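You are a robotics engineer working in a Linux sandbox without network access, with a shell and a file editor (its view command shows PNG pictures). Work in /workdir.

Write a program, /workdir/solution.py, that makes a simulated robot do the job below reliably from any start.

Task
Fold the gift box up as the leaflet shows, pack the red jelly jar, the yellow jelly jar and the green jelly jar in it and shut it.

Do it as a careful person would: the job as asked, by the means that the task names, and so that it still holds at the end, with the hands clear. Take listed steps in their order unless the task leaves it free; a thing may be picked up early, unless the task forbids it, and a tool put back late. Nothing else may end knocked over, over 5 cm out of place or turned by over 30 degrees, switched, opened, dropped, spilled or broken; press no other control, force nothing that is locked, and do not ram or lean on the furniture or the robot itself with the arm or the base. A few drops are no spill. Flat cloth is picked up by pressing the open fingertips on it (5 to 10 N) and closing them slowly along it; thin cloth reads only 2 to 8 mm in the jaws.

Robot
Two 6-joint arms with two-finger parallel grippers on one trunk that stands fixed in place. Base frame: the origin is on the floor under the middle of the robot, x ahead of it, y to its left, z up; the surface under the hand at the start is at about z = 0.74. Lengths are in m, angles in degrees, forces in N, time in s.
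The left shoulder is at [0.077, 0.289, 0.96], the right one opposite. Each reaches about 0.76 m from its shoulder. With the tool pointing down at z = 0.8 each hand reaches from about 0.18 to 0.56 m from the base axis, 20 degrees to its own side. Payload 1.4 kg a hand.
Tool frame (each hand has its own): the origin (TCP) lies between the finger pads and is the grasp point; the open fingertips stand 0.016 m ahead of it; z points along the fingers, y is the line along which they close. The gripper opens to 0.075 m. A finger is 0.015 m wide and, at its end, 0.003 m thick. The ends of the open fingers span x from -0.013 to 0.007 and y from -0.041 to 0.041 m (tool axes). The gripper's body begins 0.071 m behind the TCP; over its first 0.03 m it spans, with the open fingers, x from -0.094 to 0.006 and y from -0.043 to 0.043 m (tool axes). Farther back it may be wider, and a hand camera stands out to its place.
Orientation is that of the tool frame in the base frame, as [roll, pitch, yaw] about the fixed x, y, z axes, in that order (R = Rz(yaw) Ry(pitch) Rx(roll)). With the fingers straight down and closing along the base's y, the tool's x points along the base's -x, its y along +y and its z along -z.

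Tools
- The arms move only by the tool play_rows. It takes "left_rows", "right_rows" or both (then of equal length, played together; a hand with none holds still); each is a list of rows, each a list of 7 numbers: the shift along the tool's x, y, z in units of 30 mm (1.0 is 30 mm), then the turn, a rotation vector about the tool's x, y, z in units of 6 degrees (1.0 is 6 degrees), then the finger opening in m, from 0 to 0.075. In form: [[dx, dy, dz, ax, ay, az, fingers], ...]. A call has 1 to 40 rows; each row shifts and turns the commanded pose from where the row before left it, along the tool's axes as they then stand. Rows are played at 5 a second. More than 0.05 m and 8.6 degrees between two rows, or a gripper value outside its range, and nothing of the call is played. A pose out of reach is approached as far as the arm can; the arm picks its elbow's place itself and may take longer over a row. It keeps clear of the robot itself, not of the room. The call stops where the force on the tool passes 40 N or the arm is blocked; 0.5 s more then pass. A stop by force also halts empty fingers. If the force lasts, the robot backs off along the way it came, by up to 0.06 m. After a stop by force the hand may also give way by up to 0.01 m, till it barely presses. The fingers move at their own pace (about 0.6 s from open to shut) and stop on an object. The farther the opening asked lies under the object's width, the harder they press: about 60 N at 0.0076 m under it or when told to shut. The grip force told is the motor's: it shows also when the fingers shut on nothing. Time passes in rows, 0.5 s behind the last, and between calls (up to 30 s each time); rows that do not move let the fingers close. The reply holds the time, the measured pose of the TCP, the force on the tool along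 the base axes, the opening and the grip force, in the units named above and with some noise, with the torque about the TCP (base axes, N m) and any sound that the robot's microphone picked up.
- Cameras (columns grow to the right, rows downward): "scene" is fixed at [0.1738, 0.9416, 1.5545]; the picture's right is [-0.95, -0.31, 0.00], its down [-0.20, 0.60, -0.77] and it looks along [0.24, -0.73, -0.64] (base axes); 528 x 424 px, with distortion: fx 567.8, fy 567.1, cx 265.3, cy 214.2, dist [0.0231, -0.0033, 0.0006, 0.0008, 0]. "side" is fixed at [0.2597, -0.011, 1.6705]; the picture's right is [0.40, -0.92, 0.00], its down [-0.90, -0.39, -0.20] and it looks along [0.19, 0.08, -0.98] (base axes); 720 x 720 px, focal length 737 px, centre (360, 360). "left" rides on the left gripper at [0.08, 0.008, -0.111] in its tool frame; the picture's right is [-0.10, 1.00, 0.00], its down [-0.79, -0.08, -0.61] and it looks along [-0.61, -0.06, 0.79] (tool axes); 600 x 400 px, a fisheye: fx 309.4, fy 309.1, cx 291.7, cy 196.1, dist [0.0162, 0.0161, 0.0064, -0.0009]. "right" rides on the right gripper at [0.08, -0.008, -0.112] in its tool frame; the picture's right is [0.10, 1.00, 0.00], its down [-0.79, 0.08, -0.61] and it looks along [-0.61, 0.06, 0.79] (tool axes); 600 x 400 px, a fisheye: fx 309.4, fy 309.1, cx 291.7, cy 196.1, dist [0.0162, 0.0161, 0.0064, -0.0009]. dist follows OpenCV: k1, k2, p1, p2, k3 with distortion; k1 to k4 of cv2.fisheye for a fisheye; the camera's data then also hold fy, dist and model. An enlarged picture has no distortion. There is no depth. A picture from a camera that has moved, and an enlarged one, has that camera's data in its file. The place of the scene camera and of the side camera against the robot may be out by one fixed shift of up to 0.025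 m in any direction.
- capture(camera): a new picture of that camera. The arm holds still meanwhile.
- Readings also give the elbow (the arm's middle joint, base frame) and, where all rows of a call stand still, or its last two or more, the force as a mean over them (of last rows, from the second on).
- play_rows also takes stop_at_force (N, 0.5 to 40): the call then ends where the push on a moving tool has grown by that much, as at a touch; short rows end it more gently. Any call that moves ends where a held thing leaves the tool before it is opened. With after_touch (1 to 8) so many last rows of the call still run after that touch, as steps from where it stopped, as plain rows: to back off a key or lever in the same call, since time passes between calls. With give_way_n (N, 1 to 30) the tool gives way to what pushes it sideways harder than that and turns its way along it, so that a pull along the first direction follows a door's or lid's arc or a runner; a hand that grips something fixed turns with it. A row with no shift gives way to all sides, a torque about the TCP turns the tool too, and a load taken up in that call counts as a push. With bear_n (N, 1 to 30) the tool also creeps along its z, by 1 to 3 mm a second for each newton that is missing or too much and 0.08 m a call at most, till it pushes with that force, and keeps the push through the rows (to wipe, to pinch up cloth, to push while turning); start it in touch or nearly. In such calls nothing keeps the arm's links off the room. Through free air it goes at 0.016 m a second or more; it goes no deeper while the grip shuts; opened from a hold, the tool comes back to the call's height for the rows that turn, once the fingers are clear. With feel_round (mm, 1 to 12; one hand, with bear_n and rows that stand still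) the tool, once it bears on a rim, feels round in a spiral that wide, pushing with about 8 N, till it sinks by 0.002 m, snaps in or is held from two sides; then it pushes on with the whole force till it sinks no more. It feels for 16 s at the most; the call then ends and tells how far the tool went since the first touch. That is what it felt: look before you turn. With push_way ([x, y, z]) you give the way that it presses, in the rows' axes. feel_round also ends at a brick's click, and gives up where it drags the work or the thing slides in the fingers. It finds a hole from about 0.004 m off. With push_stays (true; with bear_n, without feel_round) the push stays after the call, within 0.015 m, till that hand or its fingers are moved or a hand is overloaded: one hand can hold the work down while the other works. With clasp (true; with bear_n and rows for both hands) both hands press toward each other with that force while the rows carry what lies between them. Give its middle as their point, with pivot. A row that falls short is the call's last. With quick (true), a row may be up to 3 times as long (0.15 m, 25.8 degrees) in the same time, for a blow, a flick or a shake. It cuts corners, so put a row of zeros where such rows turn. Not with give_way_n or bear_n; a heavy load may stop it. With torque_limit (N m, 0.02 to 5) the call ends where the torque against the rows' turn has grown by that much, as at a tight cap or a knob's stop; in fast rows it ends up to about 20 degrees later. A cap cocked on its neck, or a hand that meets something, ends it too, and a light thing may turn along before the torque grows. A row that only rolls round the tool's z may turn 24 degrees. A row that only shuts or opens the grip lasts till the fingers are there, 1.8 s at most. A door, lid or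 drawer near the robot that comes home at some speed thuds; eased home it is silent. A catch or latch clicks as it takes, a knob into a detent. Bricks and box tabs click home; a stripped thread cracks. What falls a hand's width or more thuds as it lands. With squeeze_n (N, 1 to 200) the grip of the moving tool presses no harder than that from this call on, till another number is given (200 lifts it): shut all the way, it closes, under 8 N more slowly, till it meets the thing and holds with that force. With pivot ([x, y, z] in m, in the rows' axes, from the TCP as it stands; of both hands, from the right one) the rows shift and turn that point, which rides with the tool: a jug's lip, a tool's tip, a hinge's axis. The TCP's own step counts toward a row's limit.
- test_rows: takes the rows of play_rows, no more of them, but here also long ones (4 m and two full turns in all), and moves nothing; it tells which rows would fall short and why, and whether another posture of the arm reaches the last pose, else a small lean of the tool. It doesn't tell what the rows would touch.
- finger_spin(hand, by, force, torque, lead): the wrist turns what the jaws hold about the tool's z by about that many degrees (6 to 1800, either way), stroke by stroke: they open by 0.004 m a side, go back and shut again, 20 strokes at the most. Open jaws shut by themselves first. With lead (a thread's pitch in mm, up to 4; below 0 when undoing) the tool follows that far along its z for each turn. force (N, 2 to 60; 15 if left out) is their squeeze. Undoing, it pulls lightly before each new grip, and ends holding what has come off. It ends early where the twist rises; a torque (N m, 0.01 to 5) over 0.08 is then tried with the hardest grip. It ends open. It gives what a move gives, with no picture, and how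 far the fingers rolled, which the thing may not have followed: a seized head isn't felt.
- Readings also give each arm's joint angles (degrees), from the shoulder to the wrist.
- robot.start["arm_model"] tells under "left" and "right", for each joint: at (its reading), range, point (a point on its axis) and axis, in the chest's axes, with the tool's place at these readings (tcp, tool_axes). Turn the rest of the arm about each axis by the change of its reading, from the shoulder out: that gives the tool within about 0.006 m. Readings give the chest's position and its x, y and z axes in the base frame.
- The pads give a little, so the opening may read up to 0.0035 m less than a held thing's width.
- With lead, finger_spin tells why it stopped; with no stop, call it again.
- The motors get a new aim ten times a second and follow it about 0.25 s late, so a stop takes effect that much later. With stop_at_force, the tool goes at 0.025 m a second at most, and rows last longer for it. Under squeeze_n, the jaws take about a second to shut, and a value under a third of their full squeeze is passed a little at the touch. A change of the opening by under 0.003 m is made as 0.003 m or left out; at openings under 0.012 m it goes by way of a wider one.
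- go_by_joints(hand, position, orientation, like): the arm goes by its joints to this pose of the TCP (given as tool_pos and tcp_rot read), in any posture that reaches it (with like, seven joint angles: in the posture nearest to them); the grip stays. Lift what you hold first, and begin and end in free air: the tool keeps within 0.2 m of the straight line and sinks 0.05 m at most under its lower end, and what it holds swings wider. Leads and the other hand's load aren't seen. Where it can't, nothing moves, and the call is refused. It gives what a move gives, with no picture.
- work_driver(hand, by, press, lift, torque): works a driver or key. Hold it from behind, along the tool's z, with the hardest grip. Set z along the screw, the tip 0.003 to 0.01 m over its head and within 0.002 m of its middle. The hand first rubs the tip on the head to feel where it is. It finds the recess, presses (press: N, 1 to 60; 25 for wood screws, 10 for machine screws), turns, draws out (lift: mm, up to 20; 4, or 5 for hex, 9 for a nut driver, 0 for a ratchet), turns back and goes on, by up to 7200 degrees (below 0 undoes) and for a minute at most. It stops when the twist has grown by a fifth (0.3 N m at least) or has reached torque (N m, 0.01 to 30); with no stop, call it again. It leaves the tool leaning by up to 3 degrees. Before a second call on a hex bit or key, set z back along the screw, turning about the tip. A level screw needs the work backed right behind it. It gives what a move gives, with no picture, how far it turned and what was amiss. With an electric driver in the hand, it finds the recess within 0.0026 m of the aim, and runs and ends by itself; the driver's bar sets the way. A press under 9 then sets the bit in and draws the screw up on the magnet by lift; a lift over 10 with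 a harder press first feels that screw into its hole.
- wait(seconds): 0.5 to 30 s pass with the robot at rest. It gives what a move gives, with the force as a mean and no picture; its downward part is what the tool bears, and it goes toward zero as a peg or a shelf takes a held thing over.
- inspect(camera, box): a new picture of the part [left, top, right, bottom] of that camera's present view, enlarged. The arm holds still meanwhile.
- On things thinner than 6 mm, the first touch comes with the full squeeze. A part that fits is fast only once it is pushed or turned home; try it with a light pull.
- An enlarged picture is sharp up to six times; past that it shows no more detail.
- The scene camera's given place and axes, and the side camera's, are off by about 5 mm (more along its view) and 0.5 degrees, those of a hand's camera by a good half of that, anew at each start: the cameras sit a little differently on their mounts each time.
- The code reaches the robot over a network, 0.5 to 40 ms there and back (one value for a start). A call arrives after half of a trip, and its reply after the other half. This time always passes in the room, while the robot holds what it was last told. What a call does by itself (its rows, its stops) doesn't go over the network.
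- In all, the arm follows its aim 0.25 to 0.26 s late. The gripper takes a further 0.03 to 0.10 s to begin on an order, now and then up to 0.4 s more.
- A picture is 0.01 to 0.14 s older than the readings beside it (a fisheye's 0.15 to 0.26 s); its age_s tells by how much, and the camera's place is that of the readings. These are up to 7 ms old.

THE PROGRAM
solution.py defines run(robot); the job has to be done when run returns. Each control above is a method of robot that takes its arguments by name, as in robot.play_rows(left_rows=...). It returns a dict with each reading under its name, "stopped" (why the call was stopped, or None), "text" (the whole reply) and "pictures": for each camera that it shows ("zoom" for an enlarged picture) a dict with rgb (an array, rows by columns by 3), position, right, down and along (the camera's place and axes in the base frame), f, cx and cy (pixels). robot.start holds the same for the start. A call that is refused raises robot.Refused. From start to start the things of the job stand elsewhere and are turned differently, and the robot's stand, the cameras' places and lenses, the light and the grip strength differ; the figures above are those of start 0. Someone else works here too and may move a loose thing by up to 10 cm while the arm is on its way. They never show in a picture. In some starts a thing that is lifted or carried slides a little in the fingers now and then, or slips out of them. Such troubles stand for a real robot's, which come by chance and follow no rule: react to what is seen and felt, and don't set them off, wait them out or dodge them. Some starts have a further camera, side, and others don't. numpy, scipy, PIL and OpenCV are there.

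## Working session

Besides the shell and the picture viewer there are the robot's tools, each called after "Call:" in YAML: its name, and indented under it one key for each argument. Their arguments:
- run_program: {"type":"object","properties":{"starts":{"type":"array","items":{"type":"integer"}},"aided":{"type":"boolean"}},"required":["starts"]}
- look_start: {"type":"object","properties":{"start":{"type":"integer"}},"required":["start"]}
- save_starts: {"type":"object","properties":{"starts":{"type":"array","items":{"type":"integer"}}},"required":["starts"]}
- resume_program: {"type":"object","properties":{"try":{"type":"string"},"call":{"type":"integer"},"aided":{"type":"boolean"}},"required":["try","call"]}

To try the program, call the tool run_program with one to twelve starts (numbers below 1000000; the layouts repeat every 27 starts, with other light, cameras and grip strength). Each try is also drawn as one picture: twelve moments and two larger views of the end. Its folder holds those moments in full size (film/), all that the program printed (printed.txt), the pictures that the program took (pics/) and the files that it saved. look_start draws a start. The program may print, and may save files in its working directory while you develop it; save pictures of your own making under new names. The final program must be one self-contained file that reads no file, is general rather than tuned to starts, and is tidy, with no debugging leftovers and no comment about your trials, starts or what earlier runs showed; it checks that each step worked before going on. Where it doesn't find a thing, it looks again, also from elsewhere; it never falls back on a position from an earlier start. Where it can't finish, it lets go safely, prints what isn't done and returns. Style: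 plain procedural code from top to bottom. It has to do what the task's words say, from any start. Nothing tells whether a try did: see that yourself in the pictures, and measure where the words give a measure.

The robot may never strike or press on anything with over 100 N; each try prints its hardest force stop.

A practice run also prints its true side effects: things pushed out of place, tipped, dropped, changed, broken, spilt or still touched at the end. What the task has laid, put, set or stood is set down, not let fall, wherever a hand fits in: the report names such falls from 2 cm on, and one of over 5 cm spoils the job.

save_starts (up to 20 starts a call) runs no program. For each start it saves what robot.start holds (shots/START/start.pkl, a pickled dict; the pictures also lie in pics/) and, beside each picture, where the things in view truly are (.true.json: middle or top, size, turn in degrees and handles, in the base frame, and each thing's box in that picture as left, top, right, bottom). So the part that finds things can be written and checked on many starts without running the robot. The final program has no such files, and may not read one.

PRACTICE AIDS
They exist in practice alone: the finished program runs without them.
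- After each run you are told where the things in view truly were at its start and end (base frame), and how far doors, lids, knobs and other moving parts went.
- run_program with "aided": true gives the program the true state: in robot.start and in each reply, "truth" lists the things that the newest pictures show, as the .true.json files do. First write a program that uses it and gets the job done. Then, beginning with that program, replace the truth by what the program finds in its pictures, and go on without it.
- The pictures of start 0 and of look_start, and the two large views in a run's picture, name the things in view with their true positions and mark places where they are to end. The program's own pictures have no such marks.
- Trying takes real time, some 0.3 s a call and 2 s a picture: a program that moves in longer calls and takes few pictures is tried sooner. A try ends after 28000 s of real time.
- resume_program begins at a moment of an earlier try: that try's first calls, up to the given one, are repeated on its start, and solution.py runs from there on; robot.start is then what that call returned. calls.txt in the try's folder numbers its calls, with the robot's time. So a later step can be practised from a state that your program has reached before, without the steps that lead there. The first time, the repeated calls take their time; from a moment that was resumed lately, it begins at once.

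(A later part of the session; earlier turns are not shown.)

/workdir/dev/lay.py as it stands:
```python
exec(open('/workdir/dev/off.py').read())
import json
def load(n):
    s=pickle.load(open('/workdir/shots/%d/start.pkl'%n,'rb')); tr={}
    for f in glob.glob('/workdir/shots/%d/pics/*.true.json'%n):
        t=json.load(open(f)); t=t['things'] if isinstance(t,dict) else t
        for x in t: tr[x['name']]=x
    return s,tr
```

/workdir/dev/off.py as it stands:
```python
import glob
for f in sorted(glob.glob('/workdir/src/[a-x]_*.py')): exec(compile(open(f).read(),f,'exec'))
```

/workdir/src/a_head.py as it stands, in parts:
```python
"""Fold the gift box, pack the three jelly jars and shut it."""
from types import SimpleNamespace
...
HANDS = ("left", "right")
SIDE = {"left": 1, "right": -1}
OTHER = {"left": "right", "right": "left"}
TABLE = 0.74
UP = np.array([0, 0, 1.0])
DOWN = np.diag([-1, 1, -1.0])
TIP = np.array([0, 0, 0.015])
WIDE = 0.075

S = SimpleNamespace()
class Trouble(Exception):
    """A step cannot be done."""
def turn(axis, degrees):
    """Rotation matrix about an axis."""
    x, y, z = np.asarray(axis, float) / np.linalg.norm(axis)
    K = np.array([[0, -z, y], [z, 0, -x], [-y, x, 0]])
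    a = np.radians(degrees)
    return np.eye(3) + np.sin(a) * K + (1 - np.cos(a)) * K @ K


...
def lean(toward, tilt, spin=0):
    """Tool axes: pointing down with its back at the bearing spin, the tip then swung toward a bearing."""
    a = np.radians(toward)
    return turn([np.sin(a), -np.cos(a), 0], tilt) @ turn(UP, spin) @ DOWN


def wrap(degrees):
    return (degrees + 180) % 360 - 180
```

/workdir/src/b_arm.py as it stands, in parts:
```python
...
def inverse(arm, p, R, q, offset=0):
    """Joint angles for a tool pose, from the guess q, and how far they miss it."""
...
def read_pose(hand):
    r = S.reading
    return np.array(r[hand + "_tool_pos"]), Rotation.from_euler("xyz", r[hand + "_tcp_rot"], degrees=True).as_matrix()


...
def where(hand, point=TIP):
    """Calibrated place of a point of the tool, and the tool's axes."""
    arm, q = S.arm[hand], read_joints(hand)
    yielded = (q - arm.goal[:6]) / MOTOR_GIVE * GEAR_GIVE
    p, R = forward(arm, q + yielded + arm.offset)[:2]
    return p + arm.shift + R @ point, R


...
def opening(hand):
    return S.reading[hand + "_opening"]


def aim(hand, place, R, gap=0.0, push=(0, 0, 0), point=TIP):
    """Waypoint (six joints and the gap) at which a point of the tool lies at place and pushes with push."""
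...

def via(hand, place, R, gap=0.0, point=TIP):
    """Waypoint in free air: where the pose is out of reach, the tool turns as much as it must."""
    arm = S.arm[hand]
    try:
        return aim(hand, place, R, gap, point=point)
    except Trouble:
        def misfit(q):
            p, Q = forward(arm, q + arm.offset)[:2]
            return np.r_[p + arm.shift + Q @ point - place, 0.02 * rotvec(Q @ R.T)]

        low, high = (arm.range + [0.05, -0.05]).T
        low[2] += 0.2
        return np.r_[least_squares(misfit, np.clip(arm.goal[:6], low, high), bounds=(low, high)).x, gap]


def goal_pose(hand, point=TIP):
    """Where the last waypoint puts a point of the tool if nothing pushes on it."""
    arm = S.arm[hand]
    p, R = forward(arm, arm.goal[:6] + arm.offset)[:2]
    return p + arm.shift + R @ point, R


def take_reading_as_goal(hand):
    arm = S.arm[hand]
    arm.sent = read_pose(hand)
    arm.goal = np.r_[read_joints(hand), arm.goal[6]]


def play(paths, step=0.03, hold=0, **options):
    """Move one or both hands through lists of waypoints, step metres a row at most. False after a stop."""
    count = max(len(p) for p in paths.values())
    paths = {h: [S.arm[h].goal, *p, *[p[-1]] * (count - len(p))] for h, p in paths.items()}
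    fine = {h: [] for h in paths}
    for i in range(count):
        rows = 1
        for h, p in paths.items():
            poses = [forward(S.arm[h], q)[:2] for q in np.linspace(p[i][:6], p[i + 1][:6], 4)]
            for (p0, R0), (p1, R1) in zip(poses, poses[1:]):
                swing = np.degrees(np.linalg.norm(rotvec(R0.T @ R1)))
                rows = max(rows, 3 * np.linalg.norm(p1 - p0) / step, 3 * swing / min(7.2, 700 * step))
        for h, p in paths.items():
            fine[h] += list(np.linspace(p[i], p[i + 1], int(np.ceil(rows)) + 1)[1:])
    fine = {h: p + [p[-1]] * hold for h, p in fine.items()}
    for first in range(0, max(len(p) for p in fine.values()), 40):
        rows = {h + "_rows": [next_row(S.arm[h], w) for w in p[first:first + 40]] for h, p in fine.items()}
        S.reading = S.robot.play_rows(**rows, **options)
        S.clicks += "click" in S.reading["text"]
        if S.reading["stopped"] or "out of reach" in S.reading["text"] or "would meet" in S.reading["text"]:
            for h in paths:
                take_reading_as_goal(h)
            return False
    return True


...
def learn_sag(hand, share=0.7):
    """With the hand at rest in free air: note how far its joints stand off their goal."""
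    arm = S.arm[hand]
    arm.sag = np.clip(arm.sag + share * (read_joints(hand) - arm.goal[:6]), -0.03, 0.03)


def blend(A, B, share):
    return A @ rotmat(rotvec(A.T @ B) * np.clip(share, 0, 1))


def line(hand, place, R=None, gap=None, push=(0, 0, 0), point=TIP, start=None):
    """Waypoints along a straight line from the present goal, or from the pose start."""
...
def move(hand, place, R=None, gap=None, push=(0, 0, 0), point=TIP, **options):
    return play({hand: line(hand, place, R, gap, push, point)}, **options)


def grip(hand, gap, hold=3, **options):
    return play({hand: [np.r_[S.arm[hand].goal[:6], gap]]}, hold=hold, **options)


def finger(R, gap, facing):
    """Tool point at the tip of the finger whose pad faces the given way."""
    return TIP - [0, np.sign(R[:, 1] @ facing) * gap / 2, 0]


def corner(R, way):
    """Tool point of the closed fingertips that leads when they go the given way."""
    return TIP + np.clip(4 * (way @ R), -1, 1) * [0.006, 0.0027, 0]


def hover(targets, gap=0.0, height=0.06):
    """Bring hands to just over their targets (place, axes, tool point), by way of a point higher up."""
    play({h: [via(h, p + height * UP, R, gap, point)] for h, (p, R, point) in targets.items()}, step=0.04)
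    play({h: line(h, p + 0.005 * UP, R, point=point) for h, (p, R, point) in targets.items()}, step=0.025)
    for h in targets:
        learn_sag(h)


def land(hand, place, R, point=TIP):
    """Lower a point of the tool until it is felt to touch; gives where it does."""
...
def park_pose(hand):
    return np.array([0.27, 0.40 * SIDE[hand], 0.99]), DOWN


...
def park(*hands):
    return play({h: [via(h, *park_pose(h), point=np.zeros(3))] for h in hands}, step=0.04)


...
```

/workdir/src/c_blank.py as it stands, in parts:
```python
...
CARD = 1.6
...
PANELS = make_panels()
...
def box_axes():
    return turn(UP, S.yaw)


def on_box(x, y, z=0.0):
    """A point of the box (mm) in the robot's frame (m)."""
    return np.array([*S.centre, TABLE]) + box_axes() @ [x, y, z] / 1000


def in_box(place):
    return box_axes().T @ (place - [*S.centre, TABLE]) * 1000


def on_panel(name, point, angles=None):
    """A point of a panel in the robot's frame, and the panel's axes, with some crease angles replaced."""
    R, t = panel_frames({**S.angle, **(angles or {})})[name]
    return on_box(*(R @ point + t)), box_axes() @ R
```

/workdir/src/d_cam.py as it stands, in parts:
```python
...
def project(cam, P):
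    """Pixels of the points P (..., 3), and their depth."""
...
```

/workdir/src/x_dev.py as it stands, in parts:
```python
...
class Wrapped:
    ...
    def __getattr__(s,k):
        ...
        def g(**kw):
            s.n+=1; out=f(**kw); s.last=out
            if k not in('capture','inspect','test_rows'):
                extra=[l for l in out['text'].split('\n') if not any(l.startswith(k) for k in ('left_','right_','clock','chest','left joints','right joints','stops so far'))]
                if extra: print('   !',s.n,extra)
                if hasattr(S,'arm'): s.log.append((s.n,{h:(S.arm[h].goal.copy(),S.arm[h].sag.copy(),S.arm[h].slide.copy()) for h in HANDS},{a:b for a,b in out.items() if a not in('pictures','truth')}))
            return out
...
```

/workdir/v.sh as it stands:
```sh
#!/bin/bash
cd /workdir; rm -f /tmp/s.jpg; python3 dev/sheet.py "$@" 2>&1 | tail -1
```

```bash
cd /workdir; mkdir -p old; cp src/* old/; rm src/e_cal0.py src/g_slide.py src/h_fold.py
python3 - <<'EOF'
s=open('/workdir/src/b_arm.py').read()
s=s.replace('''    """Move one or both hands through lists of waypoints, step metres a row at most. False after a stop."""''','''    """Move one or both hands through lists of waypoints, step metres a row at most."""''')
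s=s.replace('''        if S.reading["stopped"] or "out of reach" in S.reading["text"] or "would meet" in S.reading["text"]:
            for h in paths:
                take_reading_as_goal(h)
            return False
    return True
''','''        if S.reading["stopped"] or "out of reach" in S.reading["text"]:
            missed = max(np.linalg.norm(S.arm[h].sent[0] - read_pose(h)[0]) for h in paths)
            for h in paths:
                take_reading_as_goal(h)
            if S.reading["stopped"] or missed > 0.02:
                raise Trouble("a move was cut short (%s)" % (S.reading["stopped"] or "out of reach"))
''')
s=s.replace("    return play({hand: line(","    play({hand: line(").replace("    return play({hand: [np.r_[S.arm","    play({hand: [np.r_[S.arm").replace("    return play({h: [via(h, *park_pose(h), point=np.zeros(3))]","    play({h: [via(h, *park_pose(h), point=TCP)]")
open('/workdir/src/b_arm.py','w').write(s)
s=open('/workdir/src/a_head.py').read()
s=s.replace("TIP = np.array([0, 0, 0.015])\n","TCP = np.zeros(3)\nTIP = np.array([0, 0, 0.015])\n")
open('/workdir/src/a_head.py','w').write(s)
EOF
cat > src/k_slide.py <<'EOF'

# ---------------------------------------------------------------- sliding the flat blank over the table
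HUB = (0, 45)
TURNING_PLACE = np.array([0.42, 0.085])


def drag_axes(hand, track):
    """Tool axes with which a hand reaches the whole track, its fingertips trailing if they can."""
    back = track[0] - track[-1]
    outward = track.mean(0) - S.arm[hand].point[0]
    for way, tilt in ((back, 8), (outward, 0), (outward, 8), (outward, 15), (outward, 25)):
        R = lean(bearing(way), tilt)
        if all(reaches(hand, p, R) for p in (track[0], track[0] + 0.02 * UP, track[-1], track[-1] - back * 0.1)):
            return R


def drag(tracks):
    """Press closed fingertips on the card and lead them along their tracks."""
    axes = {h: drag_axes(h, t) for h, t in tracks.items()}
    if any(R is None for R in axes.values()):
        raise Trouble("the blank lies out of reach")
    points = {h: corner(axes[h], -UP) for h in tracks}
    hover({h: (t[0], axes[h], points[h]) for h, t in tracks.items()})
    press, ways, ends, pulls = -10 * UP, {}, {}, {}
    for h, t in tracks.items():
        t = t + land(h, t[0], axes[h], points[h]) - t[0]
        heading = np.gradient(t, axis=0)
        heading /= np.linalg.norm(heading, axis=1)[:, None] + 0.0003
        ways[h] = [aim(h, p, axes[h], 0, press + 5.5 * d, points[h]) for p, d in zip(t, heading)]
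        ends[h], pulls[h] = t[-1], press + 5.5 * heading[-1]
    play(ways, step=0.012)
    extra = {h: np.zeros(3) for h in tracks}
    for _ in range(3):
        lag = {h: (ends[h] - where(h, points[h])[0]) * [1, 1, 0] for h in tracks}
        if max(np.linalg.norm(v) for v in lag.values()) < 0.002:
            break
        extra = {h: np.clip(extra[h] + lag[h], -0.015, 0.015) for h in tracks}
        play({h: [via(h, ends[h] + extra[h], axes[h], 0, pulls[h], points[h])] for h in tracks}, step=0.008)
    ends = {h: where(h, points[h])[0] for h in tracks}
    play({h: [via(h, p, axes[h], 0, press, points[h]), via(h, p + 0.006 * UP, axes[h], point=points[h])]
          for h, p in ends.items()}, step=0.012)
    play({h: [via(h, p + 0.07 * UP, axes[h])] for h, p in ends.items()})


def off_place():
    return np.r_[TURNING_PLACE - on_box(*HUB)[:2], 0]


def shift_blank():
    """One hand draws the blank toward the turning place."""
    start = on_box(0, 0, CARD)
    shift = off_place()
    end = start + shift
    end[0] = max(end[0], min(start[0], TURNING_PLACE[0] - 0.03))
    hand = "left" if start[1] + end[1] > 0 else "right"
    drag({hand: np.linspace(start, end, 8)})
    S.centre = S.centre + (end - start)[:2]
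    look(shift=0.05, swing=25)


def turn_blank():
    """Both hands turn the blank, lid to the left, and centre it on the turning place."""
    here, shift = on_box(*HUB, CARD), off_place()
    swing = np.clip(wrap(-S.yaw) * 1.2, -60, 60)
    steps = np.linspace(0, 1, 4 + int(abs(swing) / 8))
    drag({h: np.array([here + shift * t + turn(UP, swing * (t - 0.5)) @ [0, 0.095 * SIDE[h], 0] for t in steps])
          for h in HANDS})
    S.yaw += swing / 1.2
    S.centre = TURNING_PLACE - (box_axes() @ [*HUB, 0])[:2] / 1000
    look(shift=0.04, swing=25)


def blank_near():
    return np.linalg.norm(off_place()) < 0.06


def blank_placed():
    return np.linalg.norm(off_place()) < 0.013 and abs(wrap(S.yaw)) < 5
EOF
cat > src/l_walls.py <<'EOF'

# ---------------------------------------------------------------- the front and back walls
FOLDING_PLACE = np.array([0.42, 0.035])


def crimp(hand, panel, x, crease, edge):
    """Start a flap that lies flat: one fingertip presses behind its crease, the other takes its edge and rolls it up."""
    outward, width, gap = box_axes()[:, 1] * np.sign(crease), abs(edge - crease) / 1000, WIDE
    axis = np.cross(outward, UP)
    flat = lean(0, 0, wrap(2 * bearing(axis)) / 2)
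    inner = finger(flat, gap + 0.002, outward)
    R = turn(axis, -np.degrees(CARD / 1000 / gap)) @ flat
    place = on_box(x, crease, CARD) - 0.008 * outward
    hover({hand: (place, R, inner)}, gap)
    place = land(hand, place, R, inner)
    load = inner * [1, 0.5, 1]
    play({hand: [aim(hand, place + R @ (load - inner), R, gap, -23 * UP, load)]}, step=0.004)
    grip(hand, width - 0.004, hold=6, squeeze_n=12)
    inner = finger(flat, opening(hand) + 0.002, outward)
    place = where(hand, inner)[0]
    play({hand: [aim(hand, place, turn(axis, a) @ flat, width - 0.004, -23 * UP, inner)
                 for a in np.linspace(0, 32, 7)]}, hold=5)
    R = turn(axis, 32) @ flat
    grip(hand, WIDE, hold=2)
    play({hand: [via(hand, place + height * UP, R, WIDE, point=inner) for height in (0, 0.07)]}, step=0.02)
    look(shift=0.015, folds={panel: (15, 0, 40)})


def hold_down(hand, x, y, R):
    """Press the base on the table with the closed fingertips."""
    point, place = corner(R, -UP), on_box(x, y, CARD)
    hover({hand: (place, R, point)})
    place = land(hand, place, R, point)
    play({hand: [aim(hand, place, R, 0, -16 * UP, point)]}, step=0.008)
    return place, R, point


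def lift_off(hand, held, height):
    place, R, point = held
    play({hand: [aim(hand, place + h * UP, R, point=point) for h in (0, height)]}, step=0.012)


def pushing(hand, R, panel, x, y, angles, newtons=0.0, along=0.0):
    """Waypoint at which the closed fingertips push on the outer face of a panel, and along it toward its crease."""
    place, Q = on_panel(panel, [x, y, -CARD / 2], angles)
    toward_crease = Q @ np.cross([*PANELS[panel][2], 0], UP)
    return aim(hand, place, R, 0, newtons * Q[:, 2] + along * toward_crease, corner(R, Q[:, 2]))


def sweep(hand, R, wall, x, stations, newtons, along=0.0, **options):
    """Push a wall through stations (angle, distance from its crease); newtons is the push 50 mm from the crease."""
    way = np.sign(PANELS[wall][1][1])
    play({hand: [pushing(hand, R, wall, x, way * (51 + r), {wall: a}, newtons * 50 / r, along)
                 for a, r in stations]}, **options)


def get_under(hand, R, x, y):
    """Slide the fingertips over the table under a raised edge."""
    point, place = corner(R, -UP), on_box(x, y + np.sign(y) * 10)
    hover({hand: (place, R, point)})
    place = land(hand, place, R, point) + 0.002 * UP
    inward = -np.sign(y) * box_axes()[:, 1]
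    play({hand: [aim(hand, place + d * inward, R, point=point) for d in (0, 0.022)]}, step=0.008)


def overbend(hand, R, wall, x):
    """Press a wall far over and keep it there a while, so that it stands upright once it has sprung back."""
    sweep(hand, R, wall, x, [(132, 48), (140, 46)], 2.5, 3, step=0.008)
    sweep(hand, R, wall, x, [(158, 45)], 11, 7, step=0.008, hold=30)
    sweep(hand, R, wall, x, [(140, 39), (130, 36), (120, 33)], 2, 3, step=0.01)
    sweep(hand, R, wall, x, [(105, 30), (90, 28), (70, 28)], 0.5, 1, step=0.012)
    withdraw(hand, 0.1)


def raise_back():
    held = hold_down("right", 44, -35, box_axes() @ lean(77, 43, -6))
    R, x = box_axes() @ lean(-90, 52), 5
    get_under("left", R, x, 260)
    sweep("left", R, "back", x, [(a, 194) for a in (6, *range(15, 130, 10))], 2.5, step=0.025)
    sweep("left", R, "back", x, [(115, 194), (105, 194), (95, 192), (90, 170), (87, 130), (85, 90), (83, 55)], 1)
    sweep("left", R, "back", x, [(a, 53) for a in range(85, 125, 10)], 2.5, step=0.012)
    sweep("left", R, "back", x, [(125, 50)], 2.5, 2.5, step=0.01)
    lift_off("right", held, 0.004)
    withdraw("right", 0.13, -0.1 * box_axes()[:, 1])
    overbend("left", R, "back", x)
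    look(shift=0.04, swing=10, folds={"back": (86, 0, 110), "lid": (0, -20, 20), "tuck": (15, 0, 35),
                                      "back ear+": (-8, -25, 10), "back ear-": (-8, -25, 10)})


def raise_front():
    round_lid = [via("left", on_box(-145, 130, 230), DOWN), via("left", on_box(-145, -25, 220), lean(0, 10)),
                 via("left", on_box(-70, -5, 110), lean(20, 15, -3))]
    play({"left": round_lid})
    held = hold_down("left", 0, 12, box_axes() @ lean(50, 11, -3))
    R, x = box_axes() @ lean(88, 52, 5), -45
    get_under("right", R, x, -107)
    sweep("right", R, "front", x, [(a, 50) for a in range(25, 125, 10)], 2.5, step=0.012)
    sweep("right", R, "front", x, [(125, 50)], 2.5, 2.5, step=0.012)
    lift_off("left", held, 0.02)
    play({"left": round_lid[::-1]})
    overbend("right", R, "front", x)
    look(shift=0.03, swing=10, folds={"front": (86, 0, 110), "back": (S.angle["back"], 65, 100),
                                      "front ear+": (-6, -25, 10), "front ear-": (-6, -25, 10)})


def stance(hand, toward, tilt, spin):
    """Tool axes relative to the box, given for the left hand and mirrored for the right."""
    if hand == "right":
        toward, spin = 180 - toward, 180 - spin
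    return box_axes() @ lean(toward, tilt, spin)


def hold_front(hand):
    """Grip the front wall near the hand's own end; gives the grip's place and axes on the box."""
    R = stance(hand, 0, 38, 0)
    place = on_panel("front", [END[hand] * 58, -89, 0], {"front": 90})[0]
    hover({hand: (place + 0.03 * UP, R, TIP)}, 0.04, 0.05)
    move(hand, place, step=0.015)
    grip(hand, 0, hold=5, squeeze_n=50)
    if not 0.0005 < opening(hand) < 0.004:
        raise Trouble("the %s hand missed the front wall" % hand)
    return in_box(place), box_axes().T @ R


def release_front(hand):
    grip(hand, 0.035)
    move(hand, goal_pose(hand)[0] + 0.05 * UP)
    withdraw(hand, 0.08)


def box_placed():
    return np.linalg.norm(S.centre - FOLDING_PLACE) < 0.012 and abs(wrap(S.yaw + 90)) < 4


def place_box():
    """Take the box by its front wall and turn it on the folding place, lid away from the robot."""
    spot, axes = hold_front("left")
    start, yaw, swing = S.centre, S.yaw, wrap(-90 - S.yaw)
    way = []
    for t in np.linspace(0, 1, 2 + int(abs(swing) / 12)):
        bow = [0, 0.035 * np.sin(np.pi * t) * abs(swing) / 90]
        S.centre, S.yaw = start + (FOLDING_PLACE - start) * t + bow, yaw + swing * t
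        way.append(aim("left", on_box(*spot) + 0.003 * UP, box_axes() @ axes))
    play({"left": way + [aim("left", on_box(*spot), box_axes() @ axes, push=-2 * UP)]}, step=0.02)
    release_front("left")
    look(shift=0.02, swing=10, folds=nearby("front", "back"))
EOF
cat > src/m_sides.py <<'EOF'

# ---------------------------------------------------------------- the ears and the side walls
def fold_flap(hand, flap, x, y, axes_at, top, newtons, hold):
    """Push an upright flap round at the point (x, y), far past square, and let it spring back."""
    out = END[hand] * box_axes()[:, 0]

    def at(angle, push=0.0):
        return pushing(hand, axes_at(angle), flap, END[hand] * x, y, {flap: angle}, push)

    place, R = on_panel(flap, [END[hand] * x, y, -11], {flap: 0})[0], axes_at(0)
    play({hand: [via(hand, place + 0.08 * out + 0.06 * UP, R), aim(hand, place + 0.04 * out + 0.01 * UP, R)]})
    learn_sag(hand)
    play({hand: [aim(hand, place, R)]}, step=0.02)
    play({hand: [at(a, newtons) for a in (*range(0, top - 5, 15), top)]}, step=0.011, hold=hold)
    play({hand: [at(a) for a in range(top - 15, 50, -20)]}, step=0.015)
    withdraw(hand, 0.1, 0.03 * out)


def fold_ears(hand):
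    """With the other hand holding the box, fold in those ears at this hand's end that still stand out."""
    front, back = "front ear" + MARK[hand], "back ear" + MARK[hand]
    hold_front(OTHER[hand])
    if S.angle[back] < EAR_IN:
        fold_flap(hand, back, 123.5, 66, lambda a: blend(stance(hand, 25, 50, -30), stance(hand, 20, 40, -45),
                                                        (a - 20) / 140), 163, 1.2, 3)
    if S.angle[front] < EAR_IN:
        fold_flap(hand, front, 120.5, -83, lambda a: stance(hand, 0, 38, 0), 163, 1.2, 3)
    release_front(OTHER[hand])
    look(shift=0.015, folds={front: (86, -20, 115), back: (86, -20, 115), "back": (74, 55, 100), **nearby("front")})


def ears_in(hand):
    return min(S.angle["front ear" + MARK[hand]], S.angle["back ear" + MARK[hand]]) > EAR_IN


def straighten_back():
    """Push the back wall upright again from behind the lid's wing."""
    hold_front("right")
    R, start = stance("left", 10, 40, 0), S.angle["back"] - 10

    def at(angle, x=108):
        return via("left", on_panel("back", [-x, 169, -7], {"back": angle})[0], R)

    play({"left": [at(start, 175), at(start)]})
    play({"left": [at(a) for a in np.linspace(start, 97, 5)]}, step=0.01, hold=5)
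    play({"left": [at(80), at(70), at(70, 175)]}, step=0.02)
    release_front("right")
    look(shift=0.015, folds={"back": (85, 55, 100), **nearby("front", "lid")})


def roll_side(hand):
    """Raise the outer wall at this hand's end, roll the inner wall over the ears and press its tab home."""
    e, holder, y = END[hand], OTHER[hand], -24
    outer, top, inner = (name + MARK[hand] for name in ("outer", "top", "inner"))
    spot, axes = hold_front(holder)

    def tilted(degrees):
        pivot, Q = np.array([-e * 90.8, 0, 0]), turn([0, -e, 0], degrees)
        return aim(holder, on_box(*(pivot + Q @ (spot - pivot))) + 0.0006 * degrees * UP, box_axes() @ Q @ axes,
                   push=-2 * UP * (degrees == 0))

    def leaning(degrees):
        return box_axes() @ turn([0, e, 0], degrees) @ lean(90, 20, 90)

    def raising(angle):
        return pushing(hand, leaning(50), outer, e * np.interp(angle, [10, 70], [198, 188]), y, {outer: angle}, 1)

    def rolling(angle):
        R, first = leaning(np.interp(angle, [0, 95], [50, 0])), min(0.8 * angle, 88)
        place, Q = on_panel(inner, [e * np.interp(angle, [70, 130], [188, 194]), y, -CARD / 2],
                            {outer: 90, top: first, inner: angle - first})
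        gap = np.interp(angle, [10, 75], [0, 1]) * (np.interp(angle, [100, 130], [102, 97]) - e * in_box(place)[0]) / 1000
        return aim(hand, place, R, gap, 2 * Q[:, 2], finger(R, gap + 0.003, e * box_axes()[:, 0]))

    R = leaning(50)
    point = corner(R, -UP)
    play({holder: [tilted(3.5)]}, step=0.01)
    hover({hand: (on_box(e * 226, y, 2), R, point)})
    play({hand: [aim(hand, on_box(e * x, y, 4), R, point=point) for x in (226, 198)]}, step=0.01)
    play({hand: [raising(8)], holder: [tilted(0)]}, step=0.01)
    play({hand: [raising(a) for a in (20, 32, 44, 56, 68, 80, 90)]}, step=0.02)
    play({hand: [rolling(a) for a in range(10, 171, 10)]}, step=0.005, squeeze_n=200)
    clinch(hand, leaning(0), e * 88, y)
    play({hand: [via(hand, on_box(e * 170, -40, 150), stance(hand, 0, 38, 0), 0.03)]})
    release_front(holder)
    look(shift=0.015, folds={outer: (90, 0, 95), top: (90, 0, 110), inner: (90, 0, 110), **nearby("front", "back")})


def clinch(hand, R, x, y):
    """Squeeze a rolled wall together and draw it down till its tab clicks into the base."""
    clicks = S.clicks
    grip(hand, 0, hold=7, squeeze_n=35)
    grip(hand, 0, squeeze_n=11)
    for newtons, z in ((17, 13), (22, 9)):
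        play({hand: [aim(hand, on_box(x, y, z), R, 0, -newtons * UP)]}, step=0.004, hold=2)
        if S.clicks > clicks:
            break
    play({hand: [aim(hand, where(hand)[0], R)]}, step=0.01)
    grip(hand, 0.03, squeeze_n=200)
    withdraw(hand, 0.08)


def side_done(hand):
    return S.angle["outer" + MARK[hand]] > 82 and S.angle["top" + MARK[hand]] + S.angle["inner" + MARK[hand]] > 160


def lean_lid_back():
    """Bend the lid backward, out of the way of the jars."""
    hold_front("left")
    R = stance("right", 60, 45, 60)

    def at(angle, off=0.0, newtons=0.0):
        place, Q = on_panel("lid", [45, 200, CARD / 2 + off], {"lid": angle})
        return aim("right", place, R, 0, -newtons * Q[:, 2], corner(R, -Q[:, 2]))

    start = max(S.angle["lid"], -5)
    play({"right": [at(start, 40), at(start, 5)]})
    play({"right": [at(a, 0, 1.3) for a in np.linspace(start, -50, 6)]}, step=0.015, hold=10)
    play({"right": [at(-35), at(-15), at(0), at(0, 40)]}, step=0.02)
    release_front("left")
    look(shift=0.015, folds={"lid": (-20, -45, 20), **nearby("tuck")})
EOF
cat > src/o_lid.py <<'EOF'

# ---------------------------------------------------------------- the lid
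def tuck_grip(hand, angles=None):
    """Place and axes at which a hand holds the tuck by its faces, from its own end."""
    e, slant = END[hand], np.radians(28)
    place, Q = on_panel("tuck", [e * 55, 235, 0], angles)
    z, x = Q @ [-e * np.cos(slant), -np.sin(slant), 0], Q @ [e * np.sin(slant), -np.cos(slant), 0]
    return place, np.stack([x, np.cross(z, x), z], 1)


def hold_tuck(hand):
    place, R = tuck_grip(hand)
    play({hand: [via(hand, place - d * R[:, 2], R, 0.04) for d in (0.1, 0.045)]})
    learn_sag(hand)
    move(hand, place, R, step=0.015)
    grip(hand, 0, hold=5, squeeze_n=40)
    if not 0.0005 < opening(hand) < 0.004:
        raise Trouble("the %s hand missed the tuck" % hand)


def release_tuck(hand):
    grip(hand, 0.035)
    withdraw(hand, 0.1)


def fold_wing(hand):
    wing = "wing" + MARK[hand]
    hold_tuck(OTHER[hand])
    fold_flap(hand, wing, 117.6, 158, lambda a: blend(stance(hand, 20, 50, -10), stance(hand, 25, 55, -15),
                                                      (a - 20) / 140), 168, 1.8, 20)
    release_tuck(OTHER[hand])
    look(shift=0.015, folds={wing: (96, -20, 120), **nearby("lid", "tuck")})


def bend_tuck():
    hold_tuck("right")
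    lid, tuck = S.angle["lid"], S.angle["tuck"]

    def at(lid, tuck):
        return aim("right", *tuck_grip("right", {"lid": lid, "tuck": tuck}))

    play({"right": [at(lid + (-15 - lid) * t, tuck + (92 - tuck) * t) for t in np.linspace(0, 1, 8)[1:]]},
         step=0.02, hold=3)
    play({"right": [at(-15, a) for a in (75, 60, 45)]}, step=0.02)
    release_tuck("right")
    look(shift=0.015, folds={"tuck": (42, 0, 70), "lid": (-12, -35, 15)})


def fork_axes(tilt, side=12):
    return turn(box_axes()[:, 0], tilt) @ stance("right", 0, side, 0)


def on_tuck(lid, tuck, tilt, gap, newtons, side=12, above=0.0):
    """Waypoint of the right hand astride the lid's top crease, its near finger bearing on the tuck."""
    R, angles = fork_axes(tilt, side), {"lid": lid, "tuck": tuck}
    place = on_panel("tuck", [40, 242.7, -CARD / 2], angles)[0] + above * UP
    toward_hinge = -on_panel("lid", [0, 0, 0], angles)[1][:, 1]
    return via("right", place, R, gap, newtons * toward_hinge, finger(R, gap + 0.001, box_axes()[:, 1]))


def on_lid(lid, tilt, gap, newtons):
    """Waypoint of the right hand with its far finger bearing on the lid."""
    R = fork_axes(tilt)
    place, Q = on_panel("lid", [40, 174.7, -CARD / 2], {"lid": lid})
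    return aim("right", place, R, gap, newtons * Q[:, 2], finger(R, gap + 0.001, -box_axes()[:, 1]))


def shut_lid():
    """Push lid and tuck down together, pinch the tuck under the lid, guide it in behind the front wall and press."""
    lid, tuck = S.angle["lid"], S.angle["tuck"]
    play({"right": [on_tuck(lid, tuck, 18, 0.07, 0, 20, above) for above in (0.045, 0.01)]}, squeeze_n=200)
    learn_sag("right")
    stations = [(14, 56, 14, 0.07, 2), (18, 66, 13, 0.07, 3), (22, 78, 12, 0.07, 3.5), (26, 90, 11, 0.065, 4),
                (30, 102, 10, 0.055, 4.5), (33, 113, 9, 0.048, 4.5)]
    way = [on_tuck(lid, tuck, 18, 0.07, 0, 20), on_tuck(lid + 12, tuck + 5, 16, 0.07, 1, 16)]
    play({"right": way + [on_tuck(*s) for s in stations if sum(s[:2]) > lid + tuck + 20]}, step=0.008)
    play({"right": [on_tuck(35, 114, 10, 0.043, 4), on_tuck(37, 114, 11, 0.038, 2)]}, step=0.004, hold=2)
    play({"right": [on_tuck(a, 114, a - 33, 0.038, 0) for a in (46, 54, 60, 66)]}, step=0.008)
    play({"right": [on_lid(67, 28, 0.038, 1), on_lid(68, 18, 0.044, 2), on_lid(70, 8, 0.055, 2)]}, step=0.006)
    play({"right": [on_lid(a, 0, 0.065, 3) for a in (72, 78, 84, 90)] + [on_lid(90, 0, 0.065, 8)]},
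         step=0.006, hold=10)
    move("right", goal_pose("right")[0] + 0.07 * UP)
    look(shift=0.015, folds={"lid": (90, 0, 95), "tuck": (90, 30, 120)})


def lid_shut():
    return S.angle["lid"] > 85 and S.angle["tuck"] > 82
EOF
python3 - <<'EOF'
s=open('/workdir/src/a_head.py').read()
s=s.replace('''OTHER = {"left": "right", "right": "left"}
''','''OTHER = {"left": "right", "right": "left"}
END = {"left": -1, "right": 1}
MARK = {"left": "-", "right": "+"}
COLOURS = ("red", "yellow", "green")
''').replace('''def wrap(degrees):''','''def bearing(way):
    return np.degrees(np.arctan2(way[1], way[0]))


def wrap(degrees):''')
open('/workdir/src/a_head.py','w').write(s)
s=open('/workdir/src/b_arm.py').read()
s=s.replace('''def via(hand, place, R, gap=0.0, point=TIP):
    """Waypoint in free air: where the pose is out of reach, the tool turns as much as it must."""
    arm = S.arm[hand]
    try:
        return aim(hand, place, R, gap, point=point)
''','''def reaches(hand, place, R, point=TIP):
    """Whether a pose is reached with some room left in every joint."""
    arm = S.arm[hand]
    q, miss = inverse(arm, place - R @ point - arm.shift, R, arm.at, arm.offset)
    room = np.minimum(q - arm.range[:, 0], arm.range[:, 1] - q)
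    return miss < 0.001 and room.min() > 0.06 and room[2] > 0.2


def via(hand, place, R, gap=0.0, push=(0, 0, 0), point=TIP):
    """Like aim, but where the pose is out of reach the tool turns as much as it must."""
    arm = S.arm[hand]
    try:
        return aim(hand, place, R, gap, push, point)
''').replace("via(h, p + height * UP, R, gap, point)","via(h, p + height * UP, R, gap, point=point)")
s=s.replace('''def grip(hand,''','''def withdraw(hand, distance, aside=0.0):
    """Draw the tool back along its own line."""
    (place, R), gap = goal_pose(hand), S.arm[hand].goal[6]
    play({hand: [via(hand, place - distance / 2 * R[:, 2], R, gap),
                 via(hand, place - distance * R[:, 2] + aside, R, gap)]})


def grip(hand,''')
s=s.replace('''    play({h: line(h, p + 0.005 * UP, R, point=point) for h, (p, R, point) in targets.items()}, step=0.025)
''','''    play({h: [via(h, p + (height / 2) * UP, R, gap, point=point), aim(h, p + 0.005 * UP, R, gap, point=point)]
          for h, (p, R, point) in targets.items()}, step=0.025)
''')
open('/workdir/src/b_arm.py','w').write(s)
EOF
```

```text
(no output)
```

```bash
cd /workdir; cat > /tmp/a.py <<'EOF'
exec(open('/workdir/dev/lay.py').read())
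ims=[]
for n in list(range(33))+[1003,2004,5555]:
    s,tr=load(n)
    for cam in ('right','left'):
        c=s['pictures'][cam]
        for col in COLOURS:
            P=np.array(tr[col+' jelly jar']['centre']); u,z=project(c,P)
            if z>0.1 and 50<u[0]<550 and 50<u[1]<170 and len(ims)<60:
                im=c['rgb'][int(u[1])-50:int(u[1])+50,int(u[0])-50:int(u[0])+50,::-1]; im=cv2.resize(im,(140,140),interpolation=cv2.INTER_CUBIC).copy(); cv2.putText(im,'%d'%n,(2,12),0,0.45,(255,0,255)); ims.append(im)
ims+=[0*ims[0]]*(-len(ims)%10)
cv2.imwrite('/tmp/s.jpg',np.vstack([np.hstack(ims[i:i+10]) for i in range(0,len(ims),10)]))
EOF
python3 /tmp/a.py
```

```text
(no output)
```

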